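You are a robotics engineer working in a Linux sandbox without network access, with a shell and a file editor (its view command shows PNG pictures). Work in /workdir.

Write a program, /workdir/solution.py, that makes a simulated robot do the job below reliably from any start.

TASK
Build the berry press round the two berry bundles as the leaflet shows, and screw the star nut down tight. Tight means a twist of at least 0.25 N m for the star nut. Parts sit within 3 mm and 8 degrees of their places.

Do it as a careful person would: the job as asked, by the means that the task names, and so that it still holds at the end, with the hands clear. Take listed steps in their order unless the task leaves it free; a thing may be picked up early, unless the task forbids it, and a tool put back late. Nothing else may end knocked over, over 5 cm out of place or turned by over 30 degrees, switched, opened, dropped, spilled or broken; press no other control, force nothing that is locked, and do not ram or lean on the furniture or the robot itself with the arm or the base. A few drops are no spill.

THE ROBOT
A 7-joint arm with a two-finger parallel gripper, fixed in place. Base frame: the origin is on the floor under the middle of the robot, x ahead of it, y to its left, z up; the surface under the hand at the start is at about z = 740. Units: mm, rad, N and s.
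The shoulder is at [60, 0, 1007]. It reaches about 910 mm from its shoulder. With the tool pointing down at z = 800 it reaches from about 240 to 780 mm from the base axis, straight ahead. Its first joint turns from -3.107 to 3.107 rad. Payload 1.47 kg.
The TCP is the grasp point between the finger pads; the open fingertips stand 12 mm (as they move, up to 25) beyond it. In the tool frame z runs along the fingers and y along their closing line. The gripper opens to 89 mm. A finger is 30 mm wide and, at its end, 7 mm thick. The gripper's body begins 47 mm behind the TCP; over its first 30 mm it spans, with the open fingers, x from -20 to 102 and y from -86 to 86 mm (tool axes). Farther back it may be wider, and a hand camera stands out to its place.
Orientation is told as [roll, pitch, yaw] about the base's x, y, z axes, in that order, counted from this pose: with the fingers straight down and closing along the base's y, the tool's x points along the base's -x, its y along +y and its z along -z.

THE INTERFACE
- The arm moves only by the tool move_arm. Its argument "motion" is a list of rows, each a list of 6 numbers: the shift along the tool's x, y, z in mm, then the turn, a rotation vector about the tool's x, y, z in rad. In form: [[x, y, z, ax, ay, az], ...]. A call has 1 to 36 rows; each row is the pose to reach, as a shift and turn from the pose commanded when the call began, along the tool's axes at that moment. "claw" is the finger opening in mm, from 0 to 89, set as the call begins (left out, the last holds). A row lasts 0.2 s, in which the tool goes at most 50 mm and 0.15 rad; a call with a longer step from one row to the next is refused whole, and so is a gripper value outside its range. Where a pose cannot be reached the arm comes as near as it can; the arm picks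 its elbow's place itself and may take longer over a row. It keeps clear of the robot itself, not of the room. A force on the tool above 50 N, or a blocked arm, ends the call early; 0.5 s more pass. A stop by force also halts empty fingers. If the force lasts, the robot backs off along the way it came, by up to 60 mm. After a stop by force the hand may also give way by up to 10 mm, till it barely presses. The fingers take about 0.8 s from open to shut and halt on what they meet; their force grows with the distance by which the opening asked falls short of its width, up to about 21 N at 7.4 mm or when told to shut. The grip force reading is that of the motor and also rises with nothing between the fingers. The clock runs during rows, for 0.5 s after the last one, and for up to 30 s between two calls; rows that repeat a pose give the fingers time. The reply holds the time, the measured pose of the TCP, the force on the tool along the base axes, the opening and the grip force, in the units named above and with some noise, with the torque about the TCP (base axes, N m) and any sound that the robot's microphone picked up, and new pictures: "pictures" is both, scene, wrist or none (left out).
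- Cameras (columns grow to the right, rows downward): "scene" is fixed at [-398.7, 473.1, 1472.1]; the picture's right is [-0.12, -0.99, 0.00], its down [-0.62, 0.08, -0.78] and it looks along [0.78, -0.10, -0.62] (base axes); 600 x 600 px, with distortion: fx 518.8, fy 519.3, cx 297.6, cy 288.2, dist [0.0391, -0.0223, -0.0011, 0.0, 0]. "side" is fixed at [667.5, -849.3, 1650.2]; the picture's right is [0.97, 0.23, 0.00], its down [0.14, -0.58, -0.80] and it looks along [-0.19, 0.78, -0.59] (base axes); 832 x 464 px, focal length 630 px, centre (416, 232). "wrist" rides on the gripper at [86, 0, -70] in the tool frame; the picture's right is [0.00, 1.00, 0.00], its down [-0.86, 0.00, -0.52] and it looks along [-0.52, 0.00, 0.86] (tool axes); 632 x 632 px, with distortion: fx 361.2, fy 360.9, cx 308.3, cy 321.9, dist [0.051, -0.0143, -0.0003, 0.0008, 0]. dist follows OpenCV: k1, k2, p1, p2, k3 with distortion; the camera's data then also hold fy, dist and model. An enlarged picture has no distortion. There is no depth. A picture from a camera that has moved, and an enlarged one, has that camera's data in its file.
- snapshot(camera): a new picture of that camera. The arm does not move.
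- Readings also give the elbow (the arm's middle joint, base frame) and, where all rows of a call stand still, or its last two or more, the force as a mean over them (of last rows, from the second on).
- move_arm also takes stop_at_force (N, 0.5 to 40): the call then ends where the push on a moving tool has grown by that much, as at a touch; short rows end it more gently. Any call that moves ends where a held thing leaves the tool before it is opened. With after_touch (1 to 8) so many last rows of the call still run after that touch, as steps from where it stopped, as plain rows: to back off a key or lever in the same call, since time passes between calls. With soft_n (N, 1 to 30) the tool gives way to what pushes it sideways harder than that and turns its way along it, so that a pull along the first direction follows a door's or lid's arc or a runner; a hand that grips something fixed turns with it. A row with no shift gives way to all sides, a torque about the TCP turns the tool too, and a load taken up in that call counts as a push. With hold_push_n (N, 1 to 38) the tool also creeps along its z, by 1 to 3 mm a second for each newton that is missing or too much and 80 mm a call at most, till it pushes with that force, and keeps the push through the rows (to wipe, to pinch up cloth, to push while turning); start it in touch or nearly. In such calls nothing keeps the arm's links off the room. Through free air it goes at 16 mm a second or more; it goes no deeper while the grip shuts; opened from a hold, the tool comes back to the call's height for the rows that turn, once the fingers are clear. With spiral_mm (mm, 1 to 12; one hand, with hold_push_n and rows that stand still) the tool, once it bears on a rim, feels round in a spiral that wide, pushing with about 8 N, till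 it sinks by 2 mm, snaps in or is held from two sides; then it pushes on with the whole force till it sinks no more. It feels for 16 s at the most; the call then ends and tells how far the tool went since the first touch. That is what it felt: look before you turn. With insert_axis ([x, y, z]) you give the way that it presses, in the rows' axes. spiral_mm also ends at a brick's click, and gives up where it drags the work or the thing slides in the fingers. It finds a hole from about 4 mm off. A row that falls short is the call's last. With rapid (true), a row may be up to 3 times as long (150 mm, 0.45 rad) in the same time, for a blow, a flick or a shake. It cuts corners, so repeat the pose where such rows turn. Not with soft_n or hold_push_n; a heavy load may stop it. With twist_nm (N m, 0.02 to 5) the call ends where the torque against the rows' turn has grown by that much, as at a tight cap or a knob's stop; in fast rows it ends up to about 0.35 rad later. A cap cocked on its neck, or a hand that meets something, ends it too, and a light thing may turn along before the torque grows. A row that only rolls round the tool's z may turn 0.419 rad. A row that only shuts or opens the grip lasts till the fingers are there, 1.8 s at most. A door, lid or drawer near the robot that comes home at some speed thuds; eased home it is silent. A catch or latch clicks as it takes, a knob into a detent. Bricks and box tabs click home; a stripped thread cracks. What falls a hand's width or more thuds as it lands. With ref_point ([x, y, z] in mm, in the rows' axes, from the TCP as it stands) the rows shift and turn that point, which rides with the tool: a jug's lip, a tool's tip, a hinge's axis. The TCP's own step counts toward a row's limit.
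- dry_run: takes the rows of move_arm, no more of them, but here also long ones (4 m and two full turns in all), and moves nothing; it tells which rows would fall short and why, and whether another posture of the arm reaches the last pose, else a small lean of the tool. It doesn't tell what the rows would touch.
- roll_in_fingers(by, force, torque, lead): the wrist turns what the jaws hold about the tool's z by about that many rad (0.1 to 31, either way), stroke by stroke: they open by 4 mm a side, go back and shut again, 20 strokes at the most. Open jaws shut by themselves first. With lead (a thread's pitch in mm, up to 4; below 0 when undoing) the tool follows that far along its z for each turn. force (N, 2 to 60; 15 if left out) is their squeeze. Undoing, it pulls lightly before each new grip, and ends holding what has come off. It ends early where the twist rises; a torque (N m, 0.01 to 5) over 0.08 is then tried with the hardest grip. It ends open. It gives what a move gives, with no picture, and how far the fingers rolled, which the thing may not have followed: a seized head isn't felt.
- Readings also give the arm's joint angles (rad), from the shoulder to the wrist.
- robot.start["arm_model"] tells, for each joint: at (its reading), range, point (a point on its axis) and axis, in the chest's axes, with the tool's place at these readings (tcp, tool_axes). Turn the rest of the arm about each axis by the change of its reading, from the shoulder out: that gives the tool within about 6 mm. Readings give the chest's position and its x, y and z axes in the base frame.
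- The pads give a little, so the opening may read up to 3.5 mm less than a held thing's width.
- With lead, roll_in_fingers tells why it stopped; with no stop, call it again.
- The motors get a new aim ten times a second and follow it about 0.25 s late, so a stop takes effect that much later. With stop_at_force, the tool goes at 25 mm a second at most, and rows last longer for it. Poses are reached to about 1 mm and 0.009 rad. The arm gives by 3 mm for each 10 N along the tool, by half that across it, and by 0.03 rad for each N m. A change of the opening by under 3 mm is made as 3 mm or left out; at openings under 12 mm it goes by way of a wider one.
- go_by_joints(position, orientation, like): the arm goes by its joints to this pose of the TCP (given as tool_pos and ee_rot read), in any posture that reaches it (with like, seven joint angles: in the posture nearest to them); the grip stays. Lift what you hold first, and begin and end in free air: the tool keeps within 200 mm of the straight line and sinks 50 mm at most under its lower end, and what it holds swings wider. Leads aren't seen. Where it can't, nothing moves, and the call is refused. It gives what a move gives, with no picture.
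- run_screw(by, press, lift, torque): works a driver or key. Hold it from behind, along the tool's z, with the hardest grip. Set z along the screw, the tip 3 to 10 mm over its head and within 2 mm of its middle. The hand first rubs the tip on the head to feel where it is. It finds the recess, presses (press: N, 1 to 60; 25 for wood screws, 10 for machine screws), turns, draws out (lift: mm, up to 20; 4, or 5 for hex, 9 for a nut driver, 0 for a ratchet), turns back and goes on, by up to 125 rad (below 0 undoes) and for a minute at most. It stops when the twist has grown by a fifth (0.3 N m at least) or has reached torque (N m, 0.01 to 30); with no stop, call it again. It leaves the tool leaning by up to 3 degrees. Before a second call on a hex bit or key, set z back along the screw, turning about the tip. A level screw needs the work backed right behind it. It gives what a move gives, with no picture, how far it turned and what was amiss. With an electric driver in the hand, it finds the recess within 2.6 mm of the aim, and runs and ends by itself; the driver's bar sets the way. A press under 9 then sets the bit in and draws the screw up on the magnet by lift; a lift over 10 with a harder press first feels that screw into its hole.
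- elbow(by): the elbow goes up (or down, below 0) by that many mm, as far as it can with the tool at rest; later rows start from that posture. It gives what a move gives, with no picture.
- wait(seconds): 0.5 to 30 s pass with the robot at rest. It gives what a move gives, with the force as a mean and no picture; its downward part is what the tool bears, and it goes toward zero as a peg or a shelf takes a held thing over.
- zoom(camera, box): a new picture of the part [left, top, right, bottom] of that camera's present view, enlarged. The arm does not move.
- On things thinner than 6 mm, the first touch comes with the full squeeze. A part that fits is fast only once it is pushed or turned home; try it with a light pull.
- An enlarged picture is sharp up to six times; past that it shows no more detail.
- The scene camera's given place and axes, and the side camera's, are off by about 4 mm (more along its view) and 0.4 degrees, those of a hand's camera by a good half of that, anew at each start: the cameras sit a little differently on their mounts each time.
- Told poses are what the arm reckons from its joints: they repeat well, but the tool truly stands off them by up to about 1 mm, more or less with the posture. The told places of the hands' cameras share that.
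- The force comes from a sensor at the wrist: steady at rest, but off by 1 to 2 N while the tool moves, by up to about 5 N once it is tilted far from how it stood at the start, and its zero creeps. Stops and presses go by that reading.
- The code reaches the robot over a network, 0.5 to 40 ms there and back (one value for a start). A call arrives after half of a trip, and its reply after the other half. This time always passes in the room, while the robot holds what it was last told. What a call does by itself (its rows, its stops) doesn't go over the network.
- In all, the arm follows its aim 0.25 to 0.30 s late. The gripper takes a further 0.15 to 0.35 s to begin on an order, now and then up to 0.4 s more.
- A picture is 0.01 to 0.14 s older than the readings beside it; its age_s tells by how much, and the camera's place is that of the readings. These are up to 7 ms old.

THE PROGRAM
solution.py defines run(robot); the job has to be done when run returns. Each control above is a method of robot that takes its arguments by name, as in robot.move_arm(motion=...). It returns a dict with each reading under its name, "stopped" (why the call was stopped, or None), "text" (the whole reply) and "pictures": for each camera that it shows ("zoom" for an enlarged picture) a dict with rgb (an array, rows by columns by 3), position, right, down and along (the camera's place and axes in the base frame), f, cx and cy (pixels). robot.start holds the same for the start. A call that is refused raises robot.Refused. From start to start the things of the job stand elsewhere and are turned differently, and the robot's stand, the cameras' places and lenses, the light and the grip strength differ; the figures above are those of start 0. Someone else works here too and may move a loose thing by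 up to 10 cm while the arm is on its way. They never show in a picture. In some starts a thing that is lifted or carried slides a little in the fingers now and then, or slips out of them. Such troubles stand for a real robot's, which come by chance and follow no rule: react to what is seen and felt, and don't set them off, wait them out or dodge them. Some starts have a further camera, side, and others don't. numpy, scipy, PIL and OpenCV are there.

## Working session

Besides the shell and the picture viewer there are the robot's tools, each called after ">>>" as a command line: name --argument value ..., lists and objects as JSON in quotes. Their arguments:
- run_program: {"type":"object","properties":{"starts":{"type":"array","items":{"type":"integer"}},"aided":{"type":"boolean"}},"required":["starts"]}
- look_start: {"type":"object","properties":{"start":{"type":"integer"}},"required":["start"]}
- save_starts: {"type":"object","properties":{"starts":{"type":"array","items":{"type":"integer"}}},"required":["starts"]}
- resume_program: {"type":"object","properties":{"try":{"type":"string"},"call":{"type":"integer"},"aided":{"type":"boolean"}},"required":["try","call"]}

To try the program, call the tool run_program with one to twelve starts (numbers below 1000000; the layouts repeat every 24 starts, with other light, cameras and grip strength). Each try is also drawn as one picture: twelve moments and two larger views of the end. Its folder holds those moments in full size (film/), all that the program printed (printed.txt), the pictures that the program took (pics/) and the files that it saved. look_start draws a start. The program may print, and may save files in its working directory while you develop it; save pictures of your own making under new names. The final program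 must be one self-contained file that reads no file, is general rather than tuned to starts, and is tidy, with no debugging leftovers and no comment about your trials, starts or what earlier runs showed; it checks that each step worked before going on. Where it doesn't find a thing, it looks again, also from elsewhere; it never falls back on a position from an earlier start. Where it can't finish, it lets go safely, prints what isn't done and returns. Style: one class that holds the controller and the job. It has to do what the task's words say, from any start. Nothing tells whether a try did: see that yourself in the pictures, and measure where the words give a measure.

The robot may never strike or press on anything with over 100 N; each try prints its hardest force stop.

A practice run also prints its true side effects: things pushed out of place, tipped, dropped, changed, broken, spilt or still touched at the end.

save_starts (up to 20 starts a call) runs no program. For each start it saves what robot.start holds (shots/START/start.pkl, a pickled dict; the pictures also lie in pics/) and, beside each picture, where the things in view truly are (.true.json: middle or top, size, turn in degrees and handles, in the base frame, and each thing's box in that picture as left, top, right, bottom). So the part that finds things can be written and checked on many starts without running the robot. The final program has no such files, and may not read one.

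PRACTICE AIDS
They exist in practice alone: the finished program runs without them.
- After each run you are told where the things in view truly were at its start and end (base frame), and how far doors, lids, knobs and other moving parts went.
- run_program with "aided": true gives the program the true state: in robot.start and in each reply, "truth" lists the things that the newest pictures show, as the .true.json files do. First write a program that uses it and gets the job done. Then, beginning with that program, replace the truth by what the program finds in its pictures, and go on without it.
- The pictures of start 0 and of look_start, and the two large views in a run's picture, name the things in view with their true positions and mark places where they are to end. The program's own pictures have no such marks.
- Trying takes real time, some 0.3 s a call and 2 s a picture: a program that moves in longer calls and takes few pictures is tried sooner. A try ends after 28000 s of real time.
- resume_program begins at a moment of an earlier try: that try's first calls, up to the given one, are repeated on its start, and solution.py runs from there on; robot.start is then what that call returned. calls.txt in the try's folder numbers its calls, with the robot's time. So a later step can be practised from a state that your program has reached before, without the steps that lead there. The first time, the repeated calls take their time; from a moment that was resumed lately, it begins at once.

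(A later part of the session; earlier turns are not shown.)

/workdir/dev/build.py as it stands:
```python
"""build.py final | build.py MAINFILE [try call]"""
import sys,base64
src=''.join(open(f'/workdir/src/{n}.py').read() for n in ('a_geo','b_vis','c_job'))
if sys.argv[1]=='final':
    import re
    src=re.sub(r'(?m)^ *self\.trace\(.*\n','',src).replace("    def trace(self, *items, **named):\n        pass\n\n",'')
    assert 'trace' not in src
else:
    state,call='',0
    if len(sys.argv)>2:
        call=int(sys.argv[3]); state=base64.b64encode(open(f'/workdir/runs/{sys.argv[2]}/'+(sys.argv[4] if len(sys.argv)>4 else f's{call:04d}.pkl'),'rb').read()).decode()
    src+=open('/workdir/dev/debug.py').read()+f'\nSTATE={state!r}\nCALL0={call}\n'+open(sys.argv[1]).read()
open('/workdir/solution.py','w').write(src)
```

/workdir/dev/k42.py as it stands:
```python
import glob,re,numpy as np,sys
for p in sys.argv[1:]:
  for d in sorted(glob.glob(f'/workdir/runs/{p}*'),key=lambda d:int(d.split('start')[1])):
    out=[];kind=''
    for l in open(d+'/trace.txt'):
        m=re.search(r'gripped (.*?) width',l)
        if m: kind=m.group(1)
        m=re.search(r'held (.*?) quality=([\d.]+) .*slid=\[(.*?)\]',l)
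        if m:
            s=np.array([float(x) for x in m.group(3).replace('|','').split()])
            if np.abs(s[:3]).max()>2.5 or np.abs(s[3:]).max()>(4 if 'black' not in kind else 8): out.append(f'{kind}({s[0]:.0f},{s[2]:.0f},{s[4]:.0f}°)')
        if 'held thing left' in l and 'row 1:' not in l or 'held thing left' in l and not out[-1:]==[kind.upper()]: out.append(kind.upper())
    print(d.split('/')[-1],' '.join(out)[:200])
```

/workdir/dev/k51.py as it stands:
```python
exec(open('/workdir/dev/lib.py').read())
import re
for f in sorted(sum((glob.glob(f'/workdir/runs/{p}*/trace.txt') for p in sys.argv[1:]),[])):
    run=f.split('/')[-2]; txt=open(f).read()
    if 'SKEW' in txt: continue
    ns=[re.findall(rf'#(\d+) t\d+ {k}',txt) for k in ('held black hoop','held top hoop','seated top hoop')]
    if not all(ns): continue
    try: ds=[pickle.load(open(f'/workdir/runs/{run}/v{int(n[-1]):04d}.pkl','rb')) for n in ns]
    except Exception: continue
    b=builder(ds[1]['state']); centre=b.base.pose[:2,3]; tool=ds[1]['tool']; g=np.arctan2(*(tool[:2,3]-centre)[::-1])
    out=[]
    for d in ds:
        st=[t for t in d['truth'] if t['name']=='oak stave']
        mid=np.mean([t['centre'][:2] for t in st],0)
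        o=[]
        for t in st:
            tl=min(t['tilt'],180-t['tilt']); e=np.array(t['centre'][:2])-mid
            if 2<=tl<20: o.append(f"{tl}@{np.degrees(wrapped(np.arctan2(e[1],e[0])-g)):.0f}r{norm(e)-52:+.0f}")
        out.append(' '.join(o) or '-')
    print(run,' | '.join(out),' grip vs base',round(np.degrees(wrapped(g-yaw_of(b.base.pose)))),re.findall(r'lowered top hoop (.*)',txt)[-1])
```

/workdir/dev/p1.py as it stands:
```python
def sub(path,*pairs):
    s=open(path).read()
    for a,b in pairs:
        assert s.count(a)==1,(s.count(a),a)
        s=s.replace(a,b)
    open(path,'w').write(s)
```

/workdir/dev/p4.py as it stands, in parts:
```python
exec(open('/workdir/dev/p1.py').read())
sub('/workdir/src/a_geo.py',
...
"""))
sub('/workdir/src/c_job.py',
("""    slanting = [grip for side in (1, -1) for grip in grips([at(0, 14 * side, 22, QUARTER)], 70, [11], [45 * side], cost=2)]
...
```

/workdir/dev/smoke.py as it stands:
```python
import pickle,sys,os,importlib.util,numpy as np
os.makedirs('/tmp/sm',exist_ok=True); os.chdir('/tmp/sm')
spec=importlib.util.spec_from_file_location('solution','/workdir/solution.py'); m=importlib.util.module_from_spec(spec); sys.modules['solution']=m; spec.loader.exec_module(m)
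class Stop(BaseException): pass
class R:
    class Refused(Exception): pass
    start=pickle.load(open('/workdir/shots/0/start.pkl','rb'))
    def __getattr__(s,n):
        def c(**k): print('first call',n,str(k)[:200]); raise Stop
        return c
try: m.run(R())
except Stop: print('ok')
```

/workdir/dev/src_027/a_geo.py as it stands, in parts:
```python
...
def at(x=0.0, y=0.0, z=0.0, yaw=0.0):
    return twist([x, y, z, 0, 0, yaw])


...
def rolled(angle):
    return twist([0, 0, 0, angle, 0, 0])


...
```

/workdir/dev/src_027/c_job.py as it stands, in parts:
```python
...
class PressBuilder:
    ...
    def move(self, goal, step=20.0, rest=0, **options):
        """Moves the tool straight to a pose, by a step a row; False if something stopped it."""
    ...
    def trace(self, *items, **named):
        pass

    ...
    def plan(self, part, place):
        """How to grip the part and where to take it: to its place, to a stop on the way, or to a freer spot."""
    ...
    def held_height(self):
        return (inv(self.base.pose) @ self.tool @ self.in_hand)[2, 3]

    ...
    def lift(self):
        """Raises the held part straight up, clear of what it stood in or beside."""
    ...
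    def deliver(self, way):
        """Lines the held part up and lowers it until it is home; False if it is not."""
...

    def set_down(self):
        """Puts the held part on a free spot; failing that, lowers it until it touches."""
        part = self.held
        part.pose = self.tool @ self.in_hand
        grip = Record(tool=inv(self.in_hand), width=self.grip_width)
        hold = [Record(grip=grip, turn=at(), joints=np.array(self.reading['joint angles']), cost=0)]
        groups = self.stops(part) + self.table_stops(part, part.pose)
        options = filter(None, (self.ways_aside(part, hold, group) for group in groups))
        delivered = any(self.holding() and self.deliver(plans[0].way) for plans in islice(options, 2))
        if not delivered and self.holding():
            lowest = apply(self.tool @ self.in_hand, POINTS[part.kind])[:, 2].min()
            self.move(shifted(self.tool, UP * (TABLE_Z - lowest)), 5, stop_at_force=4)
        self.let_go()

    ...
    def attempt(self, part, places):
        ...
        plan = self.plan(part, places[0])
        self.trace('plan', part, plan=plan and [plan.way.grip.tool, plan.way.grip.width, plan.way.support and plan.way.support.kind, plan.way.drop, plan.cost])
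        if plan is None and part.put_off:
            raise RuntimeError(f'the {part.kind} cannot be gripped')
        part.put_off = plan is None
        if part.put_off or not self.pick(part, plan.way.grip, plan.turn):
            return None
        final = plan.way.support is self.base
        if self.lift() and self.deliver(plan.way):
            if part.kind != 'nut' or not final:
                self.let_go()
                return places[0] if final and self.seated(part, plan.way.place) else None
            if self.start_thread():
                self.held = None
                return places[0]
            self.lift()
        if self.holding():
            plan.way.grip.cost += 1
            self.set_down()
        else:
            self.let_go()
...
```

```bash
cd /workdir; cat > /tmp/e.py <<'E'
exec(open('/workdir/dev/p1.py').read())
sub('/workdir/src/c_job.py',
('''    def set_down(self):
''','''    def tip_down(self, place):
        """Tips the held top hoop until its far side rests on the staves, so that it cannot swing into them."""
        _, side, depth = self.in_hand[:3, 3]
        pivot, angle = at(z=depth - 7), (self.held_height() - place[2, 3]) / (2 * side)
        self.move(self.tool @ pivot @ rolled(angle) @ inv(pivot), rest=1, stop_at_force=5)
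        self.trace('tipped', self.held, angle=angle, force=self.reading['ft_force'], moment=self.reading['moment'])

    def set_down(self):
'''),
('''        if self.lift() and self.deliver(plan.way):
            if part.kind != 'nut' or not final:
''','''        if self.lift() and self.deliver(plan.way):
            if part.kind == 'top hoop' and final:
                self.tip_down(places[0])
            if part.kind != 'nut' or not final:
'''))
E
python /tmp/e.py; python dev/build.py dev/m_all.py
```

```text
(no output)
```

>>> run_program --starts '[158,162,164,165,166,148,159,160,167,150,146,152]' --aided true

```text
start 158: the program ran to its end; ended at 969 s after 455 calls; force stops 0; side effects: none; picture: runs/028_start158/film.png
truly, at the start (base frame, mm): berry bundle middle [206.0, 592.0, 776.0], turned 127.0 degrees; berry bundle middle [93.0, 543.0, 776.0], turned -171.0 degrees; oak stave middle [142.0, 368.0, 798.0], turned -27.0 degrees; oak stave middle [181.0, 348.0, 798.0], turned -27.0 degrees; oak stave middle [220.0, 328.0, 798.0], turned -27.0 degrees; oak stave middle [259.0, 308.0, 798.0], turned -27.0 degrees; oak stave middle [298.0, 288.0, 798.0], turned -27.0 degrees; oak stave middle [564.0, 25.0, 798.0], turned -42.0 degrees; oak stave middle [597.0, -5.0, 798.0], turned -42.0 degrees; oak stave middle [629.0, -34.0, 798.0], turned -42.0 degrees; oak stave middle [662.0, -64.0, 798.0], turned -42.0 degrees; oak stave middle [694.0, -94.0, 798.0], turned -42.0 degrees; black hoop middle [350.0, 471.0, 747.0], turned 36.0 degrees; rimmed top hoop middle [654.0, 178.0, 748.0], turned 28.0 degrees; pressing plate middle [854.0, -48.0, 760.0], turned -153.0 degrees; pressing block middle [495.0, 81.0, 751.0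], turned -106.0 degrees
truly, at the end (base frame, mm): berry bundle middle [498.0, 252.0, 798.0], turned -46.0 degrees; berry bundle middle [464.0, 285.0, 798.0], turned 134.0 degrees; oak stave middle [434.0, 245.0, 812.0], turned -153.0 degrees; oak stave middle [444.0, 305.0, 812.0], turned -45.0 degrees; oak stave middle [504.0, 315.0, 812.0], turned -117.0 degrees; oak stave middle [472.0, 320.0, 812.0], turned -82.0 degrees; oak stave middle [429.0, 276.0, 812.0], turned -9.0 degrees; oak stave middle [457.0, 222.0, 812.0], turned 63.0 degrees; oak stave middle [489.0, 218.0, 812.0], turned 99.0 degrees; oak stave middle [518.0, 231.0, 812.0], turned -45.0 degrees; oak stave middle [532.0, 261.0, 812.0], turned -9.0 degrees; oak stave middle [527.0, 292.0, 812.0], turned 27.0 degrees; black hoop middle [481.0, 268.0, 787.0], turned -45.0 degrees; rimmed top hoop middle [480.0, 268.0, 857.0], turned 135.0 degrees; pressing plate middle [481.0, 269.0, 854.0], turned -130.0 degrees; pressing block middle [481.0, 268.0, 885.0], turned -45.0 degrees
DONE

start 162: the program ran to its end; ended at 1042 s after 482 calls; force stops 0; side effects: none; picture: runs/028_start162/film.png
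truly, at the start (base frame, mm): berry bundle middle [126.0, 512.0, 776.0], turned -69.0 degrees; berry bundle middle [268.0, 824.0, 776.0], turned -151.0 degrees; oak stave middle [160.0, 454.0, 798.0], turned -51.0 degrees; oak stave middle [187.0, 419.0, 798.0], turned -51.0 degrees; oak stave middle [215.0, 385.0, 798.0], turned -51.0 degrees; oak stave middle [243.0, 351.0, 798.0], turned -51.0 degrees; oak stave middle [270.0, 317.0, 798.0], turned -51.0 degrees; oak stave middle [510.0, 180.0, 798.0], turned -52.0 degrees; oak stave middle [537.0, 145.0, 798.0], turned -52.0 degrees; oak stave middle [564.0, 111.0, 798.0], turned -52.0 degrees; oak stave middle [592.0, 76.0, 798.0], turned -52.0 degrees; oak stave middle [619.0, 41.0, 798.0], turned -52.0 degrees; black hoop middle [325.0, 522.0, 747.0], turned 53.0 degrees; rimmed top hoop middle [611.0, 273.0, 748.0], turned 34.0 degrees; pressing plate middle [749.0, -29.0, 760.0], turned -113.0 degrees; pressing block middle [250.0, 713.0, 751.0], turned -145.0 degrees
truly, at the end (base frame, mm): berry bundle middle [429.0, 392.0, 798.0], turned 134.0 degrees; berry bundle middle [462.0, 358.0, 798.0], turned -46.0 degrees; oak stave middle [399.0, 351.0, 812.0], turned -153.0 degrees; oak stave middle [394.0, 383.0, 812.0], turned 171.0 degrees; oak stave middle [408.0, 411.0, 812.0], turned -45.0 degrees; oak stave middle [437.0, 426.0, 812.0], turned -81.0 degrees; oak stave middle [469.0, 420.0, 812.0], turned -117.0 degrees; oak stave middle [422.0, 329.0, 812.0], turned 63.0 degrees; oak stave middle [454.0, 324.0, 812.0], turned 99.0 degrees; oak stave middle [482.0, 338.0, 812.0], turned -45.0 degrees; oak stave middle [497.0, 366.0, 812.0], turned -9.0 degrees; oak stave middle [492.0, 398.0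, 812.0], turned 27.0 degrees; black hoop middle [446.0, 374.0, 787.0], turned -45.0 degrees; rimmed top hoop middle [446.0, 375.0, 857.0], turned 135.0 degrees; pressing plate middle [445.0, 374.0, 854.0], turned -59.0 degrees; pressing block middle [445.0, 374.0, 885.0], turned 135.0 degrees
DONE

start 164: the program ran to its end; ended at 1106 s after 536 calls; force stops 0; side effects: none; picture: runs/028_start164/film.png
truly, at the start (base frame, mm): berry bundle middle [96.0, 484.0, 776.0], turned -82.0 degrees; berry bundle middle [314.0, 704.0, 776.0], turned -26.0 degrees; oak stave middle [126.0, 565.0, 798.0], turned -46.0 degrees; oak stave middle [157.0, 533.0, 798.0], turned -46.0 degrees; oak stave middle [187.0, 501.0, 798.0], turned -46.0 degrees; oak stave middle [218.0, 469.0, 798.0], turned -46.0 degrees; oak stave middle [248.0, 438.0, 798.0], turned -46.0 degrees; oak stave middle [606.0, 264.0, 798.0], turned -50.0 degrees; oak stave middle [635.0, 230.0, 798.0], turned -50.0 degrees; oak stave middle [663.0, 197.0, 798.0], turned -50.0 degrees; oak stave middle [692.0, 163.0, 798.0], turned -50.0 degrees; oak stave middle [720.0, 130.0, 798.0], turned -50.0 degrees; black hoop middle [356.0, 519.0, 747.0], turned 156.0 degrees; rimmed top hoop middle [839.0, 305.0, 748.0], turned -24.0 degrees; pressing plate middle [655.0, 14.0, 760.0], turned -85.0 degrees; pressing block middle [208.0, 634.0, 751.0], turned -113.0 degrees
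truly, at the end (base frame, mm): berry bundle middle [465.0, 426.0, 798.0], turned 134.0 degrees; berry bundle middle [497.0, 393.0, 798.0], turned -46.0 degrees; oak stave middle [434.0, 386.0, 812.0], turned -153.0 degrees; oak stave middle [430.0, 418.0, 812.0], turned -9.0 degrees; oak stave middle [444.0, 447.0, 812.0], turned -45.0 degrees; oak stave middle [473.0, 461.0, 812.0], turned -80.0 degrees; oak stave middle [505.0, 456.0, 812.0], turned -117.0 degrees; oak stave middle [458.0, 363.0, 812.0], turned -117.0 degrees; oak stave middle [489.0, 359.0, 812.0], turned -81.0 degrees; oak stave middle [518.0, 374.0, 812.0], turned -45.0 degrees; oak stave middle [533.0, 402.0, 812.0], turned -9.0 degrees; oak stave middle [527.0, 433.0, 812.0], turned 27.0 degrees; black hoop middle [481.0, 410.0, 787.0], turned 135.0 degrees; rimmed top hoop middle [482.0, 410.0, 857.0], turned -45.0 degrees; pressing plate middle [481.0, 411.0, 854.0], turned -44.0 degrees; pressing block middle [480.0, 411.0, 885.0], turned -45.0 degrees
DONE

start 165: the program ran to its end; ended at 1098 s after 525 calls; force stops 0; side effects: none; picture: runs/028_start165/film.png
truly, at the start (base frame, mm): berry bundle middle [388.0, 459.0, 776.0], turned 8.0 degrees; berry bundle middle [497.0, 438.0, 776.0], turned -135.0 degrees; oak stave middle [17.0, 449.0, 798.0], turned -22.0 degrees; oak stave middle [58.0, 433.0, 798.0], turned -22.0 degrees; oak stave middle [98.0, 417.0, 798.0], turned -22.0 degrees; oak stave middle [139.0, 400.0, 798.0], turned -22.0 degrees; oak stave middle [180.0, 384.0, 798.0], turned -22.0 degrees; oak stave middle [373.0, 107.0, 798.0], turned -36.0 degrees; oak stave middle [409.0, 81.0, 798.0], turned -36.0 degrees; oak stave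 middle [444.0, 55.0, 798.0], turned -36.0 degrees; oak stave middle [480.0, 29.0, 798.0], turned -36.0 degrees; oak stave middle [515.0, 3.0, 798.0], turned -36.0 degrees; black hoop middle [272.0, 509.0, 747.0], turned 41.0 degrees; rimmed top hoop middle [547.0, 275.0, 748.0], turned -143.0 degrees; pressing plate middle [765.0, 218.0, 760.0], turned 143.0 degrees; pressing block middle [256.0, 339.0, 751.0], turned 161.0 degrees
truly, at the end (base frame, mm): berry bundle middle [394.0, 356.0, 798.0], turned 135.0 degrees; berry bundle middle [427.0, 323.0, 798.0], turned -45.0 degrees; oak stave middle [462.0, 331.0, 812.0], turned 171.0 degrees; oak stave middle [447.0, 303.0, 812.0], turned 136.0 degrees; oak stave middle [387.0, 293.0, 812.0], turned 63.0 degrees; oak stave middle [364.0, 316.0, 812.0], turned -153.0 degrees; oak stave middle [359.0, 347.0, 812.0], turned -9.0 degrees; oak stave middle [434.0, 385.0, 812.0], turned -117.0 degrees; oak stave middle [403.0, 391.0, 812.0], turned -81.0 degrees; oak stave middle [374.0, 376.0, 812.0], turned -45.0 degrees; oak stave middle [419.0, 288.0, 812.0], turned 99.0 degrees; oak stave middle [457.0, 363.0, 812.0], turned 27.0 degrees; black hoop middle [410.0, 340.0, 787.0], turned -45.0 degrees; rimmed top hoop middle [410.0, 339.0, 857.0], turned -45.0 degrees; pressing plate middle [411.0, 340.0, 854.0], turned 163.0 degrees; pressing block middle [411.0, 339.0, 885.0], turned 135.0 degrees
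DONE

start 166: the program ran to its end; ended at 1007 s after 471 calls; force stops 0; side effects: none; picture: runs/028_start166/film.png
truly, at the start (base frame, mm): berry bundle middle [75.0, 471.0, 776.0], turned -71.0 degrees; berry bundle middle [322.0, 613.0, 776.0], turned -125.0 degrees; oak stave middle [140.0, 431.0, 798.0], turned -42.0 degrees; oak stave middle [173.0, 402.0, 798.0], turned -42.0 degrees; oak stave middle [206.0, 373.0, 798.0], turned -42.0 degrees; oak stave middle [238.0, 343.0, 798.0], turned -42.0 degrees; oak stave middle [271.0, 314.0, 798.0], turned -42.0 degrees; oak stave middle [435.0, 101.0, 798.0], turned -47.0 degrees; oak stave middle [465.0, 69.0, 798.0], turned -47.0 degrees; oak stave middle [495.0, 37.0, 798.0], turned -47.0 degrees; oak stave middle [525.0, 4.0, 798.0], turned -47.0 degrees; oak stave middle [555.0, -28.0, 798.0], turned -47.0 degrees; black hoop middle [326.0, 421.0, 747.0], turned 138.0 degrees; rimmed top hoop middle [633.0, 208.0, 748.0], turned 63.0 degrees; pressing plate middle [734.0, -6.0, 760.0], turned 115.0 degrees; pressing block middle [374.0, 196.0, 751.0], turned 69.0 degrees
truly, at the end (base frame, mm): berry bundle middle [499.0, 321.0, 798.0], turned 135.0 degrees; berry bundle middle [534.0, 286.0, 798.0], turned -45.0 degrees; oak stave middle [553.0, 267.0, 812.0], turned 135.0 degrees; oak stave middle [493.0, 258.0, 812.0], turned 63.0 degrees; oak stave middle [465.0, 312.0, 812.0], turned -9.0 degrees; oak stave middle [508.0, 355.0, 812.0], turned -81.0 degrees; oak stave middle [539.0, 351.0, 812.0], turned -117.0 degrees; oak stave middle [480.0, 341.0, 812.0], turned -44.0 degrees; oak stave middle [470.0, 280.0, 812.0], turned 27.0 degrees; oak stave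 middle [525.0, 252.0, 812.0], turned 99.0 degrees; oak stave middle [567.0, 296.0, 812.0], turned -8.0 degrees; oak stave middle [562.0, 328.0, 812.0], turned 27.0 degrees; black hoop middle [515.0, 303.0, 787.0], turned 134.0 degrees; rimmed top hoop middle [516.0, 304.0, 857.0], turned 135.0 degrees; pressing plate middle [516.0, 304.0, 854.0], turned 145.0 degrees; pressing block middle [516.0, 303.0, 885.0], turned -45.0 degrees
DONE

start 148: the program ran to its end; ended at 1041 s after 503 calls; force stops 0; side effects: none; picture: runs/028_start148/film.png
truly, at the start (base frame, mm): berry bundle middle [122.0, 731.0, 776.0], turned 65.0 degrees; berry bundle middle [95.0, 450.0, 776.0], turned -148.0 degrees; oak stave middle [160.0, 483.0, 798.0], turned -37.0 degrees; oak stave middle [195.0, 457.0, 798.0], turned -37.0 degrees; oak stave middle [231.0, 431.0, 798.0], turned -37.0 degrees; oak stave middle [266.0, 405.0, 798.0], turned -37.0 degrees; oak stave middle [302.0, 379.0, 798.0], turned -37.0 degrees; oak stave middle [472.0, 132.0, 798.0], turned -40.0 degrees; oak stave middle [506.0, 104.0, 798.0], turned -40.0 degrees; oak stave middle [540.0, 76.0, 798.0], turned -40.0 degrees; oak stave middle [574.0, 48.0, 798.0], turned -40.0 degrees; oak stave middle [608.0, 20.0, 798.0], turned -40.0 degrees; black hoop middle [283.0, 614.0, 747.0], turned 72.0 degrees; rimmed top hoop middle [635.0, 235.0, 748.0], turned 62.0 degrees; pressing plate middle [776.0, 69.0, 760.0], turned 167.0 degrees; pressing block middle [183.0, 342.0, 751.0], turned -169.0 degrees
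truly, at the end (base frame, mm): berry bundle middle [462.0, 358.0, 798.0], turned -45.0 degrees; berry bundle middle [429.0, 391.0, 798.0], turned 135.0 degrees; oak stave middle [482.0, 338.0, 812.0], turned -46.0 degrees; oak stave middle [422.0, 328.0, 812.0], turned -117.0 degrees; oak stave middle [399.0, 350.0, 812.0], turned -153.0 degrees; oak stave middle [409.0, 411.0, 812.0], turned -45.0 degrees; oak stave middle [437.0, 426.0, 812.0], turned -80.0 degrees; oak stave middle [469.0, 421.0, 812.0], turned 64.0 degrees; oak stave middle [395.0, 383.0, 812.0], turned -9.0 degrees; oak stave middle [454.0, 323.0, 812.0], turned 99.0 degrees; oak stave middle [497.0, 366.0, 812.0], turned -9.0 degrees; oak stave middle [491.0, 398.0, 812.0], turned 27.0 degrees; black hoop middle [446.0, 375.0, 787.0], turned -45.0 degrees; rimmed top hoop middle [445.0, 375.0, 857.0], turned 135.0 degrees; pressing plate middle [446.0, 375.0, 854.0], turned -149.0 degrees; pressing block middle [446.0, 375.0, 885.0], turned 135.0 degrees
DONE

start 159: the program ran to its end; ended at 1464 s after 711 calls; force stops 0; side effects: none; picture: runs/028_start159/film.png
truly, at the start (base frame, mm): berry bundle middle [713.0, 18.0, 776.0], turned 59.0 degrees; berry bundle middle [679.0, 367.0, 776.0], turned 1.0 degrees; oak stave middle [486.0, 339.0, 798.0], turned -105.0 degrees; oak stave middle [475.0, 297.0, 798.0], turned -105.0 degrees; oak stave middle [463.0, 254.0, 798.0], turned -105.0 degrees; oak stave middle [452.0, 212.0, 798.0], turned -105.0 degrees; oak stave middle [440.0, 169.0, 798.0], turned -105.0 degrees; oak stave middle [516.0, -247.0, 798.0], turned -91.0 degrees; oak stave middle [515.0, -291.0, 798.0], turned -91.0 degrees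; oak stave middle [514.0, -335.0, 798.0], turned -91.0 degrees; oak stave middle [513.0, -379.0, 798.0], turned -91.0 degrees; oak stave middle [512.0, -423.0, 798.0], turned -91.0 degrees; black hoop middle [658.0, 152.0, 747.0], turned -176.0 degrees; rimmed top hoop middle [674.0, -201.0, 748.0], turned -151.0 degrees; pressing plate middle [634.0, -450.0, 760.0], turned -165.0 degrees; pressing block middle [479.0, 65.0, 751.0], turned 119.0 degrees
truly, at the end (base frame, mm): berry bundle middle [630.0, -26.0, 798.0], turned 90.0 degrees; berry bundle middle [630.0, -74.0, 798.0], turned -90.0 degrees; oak stave middle [580.0, -66.0, 812.0], turned -162.0 degrees; oak stave middle [630.0, 2.0, 812.0], turned 90.0 degrees; oak stave middle [661.0, -8.0, 812.0], turned -126.0 degrees; oak stave middle [679.0, -34.0, 812.0], turned -162.0 degrees; oak stave middle [679.0, -66.0, 812.0], turned -18.0 degrees; oak stave middle [600.0, -7.0, 812.0], turned -55.0 degrees; oak stave middle [580.0, -34.0, 812.0], turned -18.0 degrees; oak stave middle [599.0, -92.0, 812.0], turned -127.0 degrees; oak stave middle [630.0, -102.0, 812.0], turned -90.0 degrees; oak stave middle [660.0, -93.0, 812.0], turned -54.0 degrees; black hoop middle [630.0, -51.0, 787.0], turned 90.0 degrees; rimmed top hoop middle [630.0, -51.0, 857.0], turned -90.0 degrees; pressing plate middle [630.0, -50.0, 854.0], turned -119.0 degrees; pressing block middle [630.0, -50.0, 885.0], turned 91.0 degrees
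DONE

start 160: the program ran to its end; ended at 1155 s after 535 calls; force stops 0; side effects: none; picture: runs/028_start160/film.png
truly, at the start (base frame, mm): berry bundle middle [227.0, 690.0, 776.0], turned 3.0 degrees; berry bundle middle [405.0, 653.0, 776.0], turned -33.0 degrees; oak stave middle [165.0, 378.0, 798.0], turned -25.0 degrees; oak stave middle [205.0, 360.0, 798.0], turned -25.0 degrees; oak stave middle [244.0, 341.0, 798.0], turned -25.0 degrees; oak stave middle [284.0, 322.0, 798.0], turned -25.0 degrees; oak stave middle [324.0, 304.0, 798.0], turned -25.0 degrees; oak stave middle [499.0, 87.0, 798.0], turned -40.0 degrees; oak stave middle [532.0, 59.0, 798.0], turned -40.0 degrees; oak stave middle [566.0, 31.0, 798.0], turned -40.0 degrees; oak stave middle [600.0, 2.0, 798.0], turned -40.0 degrees; oak stave middle [634.0, -26.0, 798.0], turned -40.0 degrees; black hoop middle [379.0, 446.0, 747.0], turned -131.0 degrees; rimmed top hoop middle [726.0, 114.0, 748.0], turned -80.0 degrees; pressing plate middle [777.0, -93.0, 760.0], turned -68.0 degrees; pressing block middle [396.0, 151.0, 751.0], turned 65.0 degrees
truly, at the end (base frame, mm): berry bundle middle [500.0, 320.0, 798.0], turned 135.0 degrees; berry bundle middle [533.0, 287.0, 798.0], turned -45.0 degrees; oak stave middle [465.0, 312.0, 812.0], turned -9.0 degrees; oak stave middle [508.0, 355.0, 812.0], turned -81.0 degrees; oak stave middle [540.0, 351.0, 812.0], turned -117.0 degrees; oak stave middle [479.0, 340.0, 812.0], turned -45.0 degrees; oak stave middle [470.0, 281.0, 812.0], turned -153.0 degrees; oak stave middle [493.0, 257.0, 812.0], turned 64.0 degrees; oak stave middle [524.0, 252.0, 812.0], turned 99.0 degrees; oak stave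 middle [554.0, 267.0, 812.0], turned -45.0 degrees; oak stave middle [568.0, 296.0, 812.0], turned -9.0 degrees; oak stave middle [563.0, 327.0, 812.0], turned 27.0 degrees; black hoop middle [516.0, 304.0, 787.0], turned -45.0 degrees; rimmed top hoop middle [516.0, 303.0, 857.0], turned -45.0 degrees; pressing plate middle [517.0, 304.0, 854.0], turned -30.0 degrees; pressing block middle [516.0, 304.0, 885.0], turned -45.0 degrees
DONE

start 167: the program ran to its end; ended at 1035 s after 475 calls; force stops 0; side effects: none; picture: runs/028_start167/film.png
truly, at the start (base frame, mm): berry bundle middle [196.0, 443.0, 776.0], turned -114.0 degrees; berry bundle middle [323.0, 620.0, 776.0], turned 158.0 degrees; oak stave middle [327.0, 471.0, 798.0], turned -46.0 degrees; oak stave middle [357.0, 439.0, 798.0], turned -46.0 degrees; oak stave middle [387.0, 407.0, 798.0], turned -46.0 degrees; oak stave middle [418.0, 375.0, 798.0], turned -46.0 degrees; oak stave middle [448.0, 343.0, 798.0], turned -46.0 degrees; oak stave middle [569.0, 94.0, 798.0], turned -49.0 degrees; oak stave middle [598.0, 61.0, 798.0], turned -49.0 degrees; oak stave middle [627.0, 28.0, 798.0], turned -49.0 degrees; oak stave middle [656.0, -6.0, 798.0], turned -49.0 degrees; oak stave middle [685.0, -39.0, 798.0], turned -49.0 degrees; black hoop middle [478.0, 497.0, 747.0], turned 132.0 degrees; rimmed top hoop middle [713.0, 223.0, 748.0], turned 117.0 degrees; pressing plate middle [888.0, 57.0, 760.0], turned 21.0 degrees; pressing block middle [561.0, -10.0, 751.0], turned -56.0 degrees
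truly, at the end (base frame, mm): berry bundle middle [535.0, 286.0, 798.0], turned 135.0 degrees; berry bundle middle [569.0, 252.0, 798.0], turned -45.0 degrees; oak stave middle [529.0, 223.0, 812.0], turned -117.0 degrees; oak stave middle [506.0, 245.0, 812.0], turned -153.0 degrees; oak stave middle [500.0, 276.0, 812.0], turned 171.0 degrees; oak stave middle [543.0, 320.0, 812.0], turned -81.0 degrees; oak stave middle [515.0, 305.0, 812.0], turned -45.0 degrees; oak stave middle [575.0, 316.0, 812.0], turned -117.0 degrees; oak stave middle [560.0, 217.0, 812.0], turned -81.0 degrees; oak stave middle [588.0, 232.0, 812.0], turned -45.0 degrees; oak stave middle [603.0, 260.0, 812.0], turned -8.0 degrees; oak stave middle [598.0, 292.0, 812.0], turned 27.0 degrees; black hoop middle [553.0, 269.0, 787.0], turned 135.0 degrees; rimmed top hoop middle [552.0, 268.0, 857.0], turned 136.0 degrees; pressing plate middle [552.0, 269.0, 854.0], turned 35.0 degrees; pressing block middle [551.0, 270.0, 885.0], turned -44.0 degrees
DONE

start 150: the program ran to its end; ended at 1044 s after 485 calls; force stops 0; side effects: none; picture: runs/028_start150/film.png
truly, at the start (base frame, mm): berry bundle middle [495.0, 646.0, 776.0], turned -18.0 degrees; berry bundle middle [256.0, 610.0, 776.0], turned -73.0 degrees; oak stave middle [207.0, 521.0, 798.0], turned -63.0 degrees; oak stave middle [227.0, 482.0, 798.0], turned -63.0 degrees; oak stave middle [248.0, 443.0, 798.0], turned -63.0 degrees; oak stave middle [268.0, 404.0, 798.0], turned -63.0 degrees; oak stave middle [288.0, 365.0, 798.0], turned -63.0 degrees; oak stave middle [610.0, 0.0, 798.0], turned -50.0 degrees; oak stave middle [638.0, -34.0, 798.0], turned -50.0 degrees; oak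 stave middle [666.0, -67.0, 798.0], turned -50.0 degrees; oak stave middle [694.0, -101.0, 798.0], turned -50.0 degrees; oak stave middle [722.0, -135.0, 798.0], turned -50.0 degrees; black hoop middle [476.0, 454.0, 747.0], turned -55.0 degrees; rimmed top hoop middle [688.0, 192.0, 748.0], turned -138.0 degrees; pressing plate middle [762.0, 51.0, 760.0], turned -73.0 degrees; pressing block middle [390.0, 234.0, 751.0], turned -172.0 degrees
truly, at the end (base frame, mm): berry bundle middle [569.0, 252.0, 798.0], turned -45.0 degrees; berry bundle middle [535.0, 286.0, 798.0], turned 135.0 degrees; oak stave middle [505.0, 246.0, 812.0], turned -153.0 degrees; oak stave middle [500.0, 276.0, 812.0], turned 171.0 degrees; oak stave middle [515.0, 305.0, 812.0], turned -45.0 degrees; oak stave middle [544.0, 320.0, 812.0], turned -81.0 degrees; oak stave middle [576.0, 315.0, 812.0], turned -117.0 degrees; oak stave middle [528.0, 222.0, 812.0], turned 63.0 degrees; oak stave middle [560.0, 217.0, 812.0], turned 99.0 degrees; oak stave middle [589.0, 232.0, 812.0], turned -46.0 degrees; oak stave middle [603.0, 261.0, 812.0], turned -9.0 degrees; oak stave middle [598.0, 292.0, 812.0], turned 27.0 degrees; black hoop middle [552.0, 268.0, 787.0], turned -45.0 degrees; rimmed top hoop middle [553.0, 268.0, 857.0], turned -45.0 degrees; pressing plate middle [552.0, 269.0, 854.0], turned -43.0 degrees; pressing block middle [552.0, 269.0, 885.0], turned 135.0 degrees
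DONE

start 146: the program ran to its end; ended at 1064 s after 492 calls; force stops 0; side effects: none; picture: runs/028_start146/film.png
truly, at the start (base frame, mm): berry bundle middle [408.0, 277.0, 776.0], turned -170.0 degrees; berry bundle middle [335.0, 370.0, 776.0], turned 57.0 degrees; oak stave middle [152.0, 540.0, 798.0], turned -54.0 degrees; oak stave middle [178.0, 504.0, 798.0], turned -54.0 degrees; oak stave middle [204.0, 469.0, 798.0], turned -54.0 degrees; oak stave middle [230.0, 433.0, 798.0], turned -54.0 degrees; oak stave middle [256.0, 397.0, 798.0], turned -54.0 degrees; oak stave middle [563.0, 121.0, 798.0], turned -71.0 degrees; oak stave middle [577.0, 80.0, 798.0], turned -71.0 degrees; oak stave middle [592.0, 38.0, 798.0], turned -71.0 degrees; oak stave middle [606.0, -3.0, 798.0], turned -71.0 degrees; oak stave middle [620.0, -45.0, 798.0], turned -71.0 degrees; black hoop middle [431.0, 477.0, 747.0], turned 35.0 degrees; rimmed top hoop middle [736.0, 214.0, 748.0], turned 43.0 degrees; pressing plate middle [868.0, 128.0, 760.0], turned 79.0 degrees; pressing block middle [464.0, 170.0, 751.0], turned 95.0 degrees
truly, at the end (base frame, mm): berry bundle middle [499.0, 321.0, 798.0], turned 135.0 degrees; berry bundle middle [533.0, 287.0, 798.0], turned -46.0 degrees; oak stave middle [567.0, 296.0, 812.0], turned 171.0 degrees; oak stave middle [465.0, 312.0, 812.0], turned 172.0 degrees; oak stave middle [479.0, 340.0, 812.0], turned -45.0 degrees; oak stave middle [508.0, 356.0, 812.0], turned -82.0 degrees; oak stave middle [540.0, 350.0, 812.0], turned -117.0 degrees; oak stave middle [470.0, 280.0, 812.0], turned 28.0 degrees; oak stave middle [493.0, 258.0, 812.0], turned -117.0 degrees; oak stave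 middle [525.0, 253.0, 812.0], turned -81.0 degrees; oak stave middle [553.0, 267.0, 812.0], turned -46.0 degrees; oak stave middle [562.0, 327.0, 812.0], turned 27.0 degrees; black hoop middle [516.0, 305.0, 787.0], turned -45.0 degrees; rimmed top hoop middle [516.0, 306.0, 857.0], turned 136.0 degrees; pressing plate middle [517.0, 303.0, 854.0], turned 96.0 degrees; pressing block middle [516.0, 304.0, 885.0], turned 135.0 degrees
DONE

start 152: the program ran to its end; ended at 1040 s after 496 calls; force stops 0; side effects: none; picture: runs/028_start152/film.png
truly, at the start (base frame, mm): berry bundle middle [171.0, 344.0, 776.0], turned 59.0 degrees; berry bundle middle [113.0, 598.0, 776.0], turned -39.0 degrees; oak stave middle [172.0, 463.0, 798.0], turned -48.0 degrees; oak stave middle [201.0, 430.0, 798.0], turned -48.0 degrees; oak stave middle [230.0, 397.0, 798.0], turned -48.0 degrees; oak stave middle [260.0, 365.0, 798.0], turned -48.0 degrees; oak stave middle [289.0, 332.0, 798.0], turned -48.0 degrees; oak stave middle [525.0, 60.0, 798.0], turned -45.0 degrees; oak stave middle [557.0, 29.0, 798.0], turned -45.0 degrees; oak stave middle [588.0, -3.0, 798.0], turned -45.0 degrees; oak stave middle [619.0, -34.0, 798.0], turned -45.0 degrees; oak stave middle [650.0, -65.0, 798.0], turned -45.0 degrees; black hoop middle [428.0, 426.0, 747.0], turned -167.0 degrees; rimmed top hoop middle [730.0, 195.0, 748.0], turned 45.0 degrees; pressing plate middle [862.0, 110.0, 760.0], turned -68.0 degrees; pressing block middle [347.0, 273.0, 751.0], turned -178.0 degrees
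truly, at the end (base frame, mm): berry bundle middle [499.0, 320.0, 798.0], turned 135.0 degrees; berry bundle middle [533.0, 287.0, 798.0], turned -45.0 degrees; oak stave middle [493.0, 257.0, 812.0], turned -116.0 degrees; oak stave middle [465.0, 312.0, 812.0], turned 171.0 degrees; oak stave middle [479.0, 340.0, 812.0], turned -44.0 degrees; oak stave middle [508.0, 355.0, 812.0], turned -81.0 degrees; oak stave middle [540.0, 351.0, 812.0], turned -117.0 degrees; oak stave middle [469.0, 281.0, 812.0], turned 27.0 degrees; oak stave middle [525.0, 253.0, 812.0], turned 99.0 degrees; oak stave middle [553.0, 268.0, 812.0], turned -45.0 degrees; oak stave middle [567.0, 296.0, 812.0], turned -9.0 degrees; oak stave middle [563.0, 328.0, 812.0], turned 27.0 degrees; black hoop middle [516.0, 305.0, 787.0], turned 135.0 degrees; rimmed top hoop middle [516.0, 304.0, 857.0], turned 135.0 degrees; pressing plate middle [517.0, 304.0, 854.0], turned -45.0 degrees; pressing block middle [516.0, 304.0, 885.0], turned -45.0 degrees
DONE
```

```bash
cd /workdir; python dev/k51.py 028; python dev/k48.py 028; grep -h "tipped" runs/028*/trace.txt | cut -c1-150; python dev/k42.py 028
```

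```text
028_start146 - | - | 2@-49r-2  grip vs base -148 left=[0.06 -0.28 0.03] force=[-0.70 -0.60 -2.10]
028_start148 - | - | -  grip vs base 32 left=[-0.50 0.50 0.37] force=[0.10 0.50 -2.70]
028_start150 - | - | -  grip vs base 32 left=[-0.41 -0.36 -0.27] force=[-0.30 0.20 -2.20]
028_start152 - | - | -  grip vs base -149 left=[-0.81 -0.18 0.16] force=[0.00 0.20 -1.70]
028_start158 - | - | -  grip vs base 32 left=[0.18 0.28 0.41] force=[0.00 0.20 -2.50]
028_start159 - | - | -  grip vs base 33 left=[-0.63 0.18 0.41] force=[0.10 0.70 -3.80]
028_start160 - | - | -  grip vs base -149 left=[-0.54 0.55 0.03] force=[-0.40 1.00 -2.80]
028_start162 - | - | -  grip vs base 34 left=[-0.00 -0.22 0.57] force=[0.40 0.90 -3.50]
028_start164 - | - | -  grip vs base 32 left=[0.57 0.06 -0.52] force=[0.20 -0.30 -2.40]
028_start165 - | - | -  grip vs base 33 left=[0.32 0.30 0.64] force=[-0.10 0.10 -2.60]
028_start166 - | - | -  grip vs base 31 left=[0.00 0.17 0.20] force=[0.30 0.50 -2.40]
028_start167 - | - | -  grip vs base -148 left=[0.15 -1.20 0.06] force=[0.00 -0.40 -2.60]
028_start146 [516.2 304.1] blk 0.2 top end 2.0 [-1.8 -0.6] after release [-2.3  1.3] held [ 1.3 -0.9] black 1.0 out [-0.2 -1. ]
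028_start148 [445.5 374.8] blk 0.6 top end 0.5 [0.1 0.5] after release [0.1 0.5] held [1.1 0.7] black 0.6 out [0.2 1. ]
028_start150 [551.5 268.7] blk 0.5 top end 1.6 [-0.4 -1.6] after release [-0.4 -1.6] held [1.2 0.8] black 0.8 out [0.2 1. ]
028_start152 [516.2 304.1] blk 0.2 top end 0.2 [ 0.1 -0.2] after release [ 0.1 -0.2] held [ 0.3 -1.1] black 1.0 out [-0.2 -1. ]
028_start158 [480.8 268.7] blk 0.7 top end 1.1 [-0.9  0.7] after release [-0.9  0.7] held [ 0.3 -0.1] black 0.7 out [0.2 1. ]
028_start159 [629.3 -49.5] blk 0.8 top end 1.6 [-0.2 -1.6] after release [-0.2 -1.6] held [-0.2 -1.6] black 1.6 out [0.8 0.5]
028_start160 [516.2 304.1] blk 0.2 top end 1.1 [1.1 0.1] after release [1.1 0.1] held [-0.9 -0.4] black 0.2 out [-0.2 -1. ]
028_start162 [445.5 374.8] blk 0.9 top end 0.6 [ 0.3 -0.5] after release [ 0.3 -0.5] held [-0.7 -0.7] black 0.9 out [0.2 1. ]
028_start164 [480. 410.] blk 1.0 top end 2.0 [ 0.4 -2. ] after release [ 0.4 -2. ] held [ 1.2 -0.8] black 1.0 out [0.2 1. ]
028_start165 [410.1 339.4] blk 1.0 top end 0.4 [-0.4  0. ] after release [-0.4  0. ] held [0.5 0.3] black 0.6 out [0.2 1. ]
028_start166 [516.2 304.1] blk 1.1 top end 0.2 [-0.1  0.2] after release [-0.1  0.2] held [ 0.1 -0.8] black 1.6 out [0.2 1. ]
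028_start167 [550. 270.] blk 1.0 top end 2.8 [1.6 2.4] after release [1.6 2.4] held [0.6 2.2] black 3.2 out [-0.2 -1. ]
#393 t727 tipped top hoop angle=0.07 force=[-0.30 -0.90 -2.30] moment=[-0.01 -0.05 -0.01]
#423 t745 tipped top hoop angle=-0.08 force=[-0.20 0.60 -1.70] moment=[-0.04 -0.03 -0.01]
#405 t741 tipped top hoop angle=-0.07 force=[-0.40 0.20 -2.40] moment=[0.11 -0.10 -0.01]
#396 t708 tipped top hoop angle=0.08 force=[0.00 0.10 -2.00] moment=[-0.15 0.04 0.00]
#376 t673 tipped top hoop angle=-0.08 force=[0.10 0.20 -2.00] moment=[-0.02 0.03 -0.02]
#632 t1166 tipped top hoop angle=0.08 force=[0.10 0.80 -3.10] moment=[-0.08 -0.07 0.02]
#438 t816 tipped top hoop angle=0.07 force=[-0.90 1.10 -2.60] moment=[-0.30 -0.10 -0.01]
#403 t736 tipped top hoop angle=0.08 force=[0.50 0.80 -3.10] moment=[0.02 0.04 -0.03]
#438 t771 tipped top hoop angle=-0.07 force=[0.10 -0.50 -2.50] moment=[0.18 0.00 0.01]
#399 t729 tipped top hoop angle=0.08 force=[0.10 0.50 -2.30] moment=[0.05 -0.04 0.01]
#390 t709 tipped top hoop angle=-0.08 force=[0.20 0.20 -2.60] moment=[0.12 0.02 0.00]
#394 t729 tipped top hoop angle=-0.07 force=[-0.20 -0.30 -1.20] moment=[0.05 -0.07 0.02]
028_start146 
028_start148 
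028_start150 
028_start152 stave(10,11,-0°)
028_start158 
028_start159 STAVE stave(8,10,-8°) stave(-2,-3,3°)
028_start160 bundle(1,4,0°) bundle(1,6,-1°) black hoop(0,6,0°)
028_start162 top hoop(1,4,-3°)
028_start164 
028_start165 NUT
028_start166 bundle(0,3,-1°)
028_start167 
```

```bash
cd /workdir && python dev/build.py final && python dev/unused.py; python dev/smoke.py; awk 'length>120' solution.py | head; grep -n "trace\|truth\|pickle\|open(" solution.py; wc solution.py; ls runs | tail -5
```

```text
unused var outline_search score
unused var outline_search score
unused var outline_search score
undefined set()
missing attrs set()
first call go_by_joints {'position': [611.1379019309885, 115.83562053766872, 1195.489192607924], 'orientation': [1.244196967675748e-08, 0.5426705699803862, -2.934692474332169], 'like': [0.20670585616342257, -0.09229964226249
ok
 1669 10451 86560 solution.py
028_start162
028_start164
028_start165
028_start166
028_start167
```

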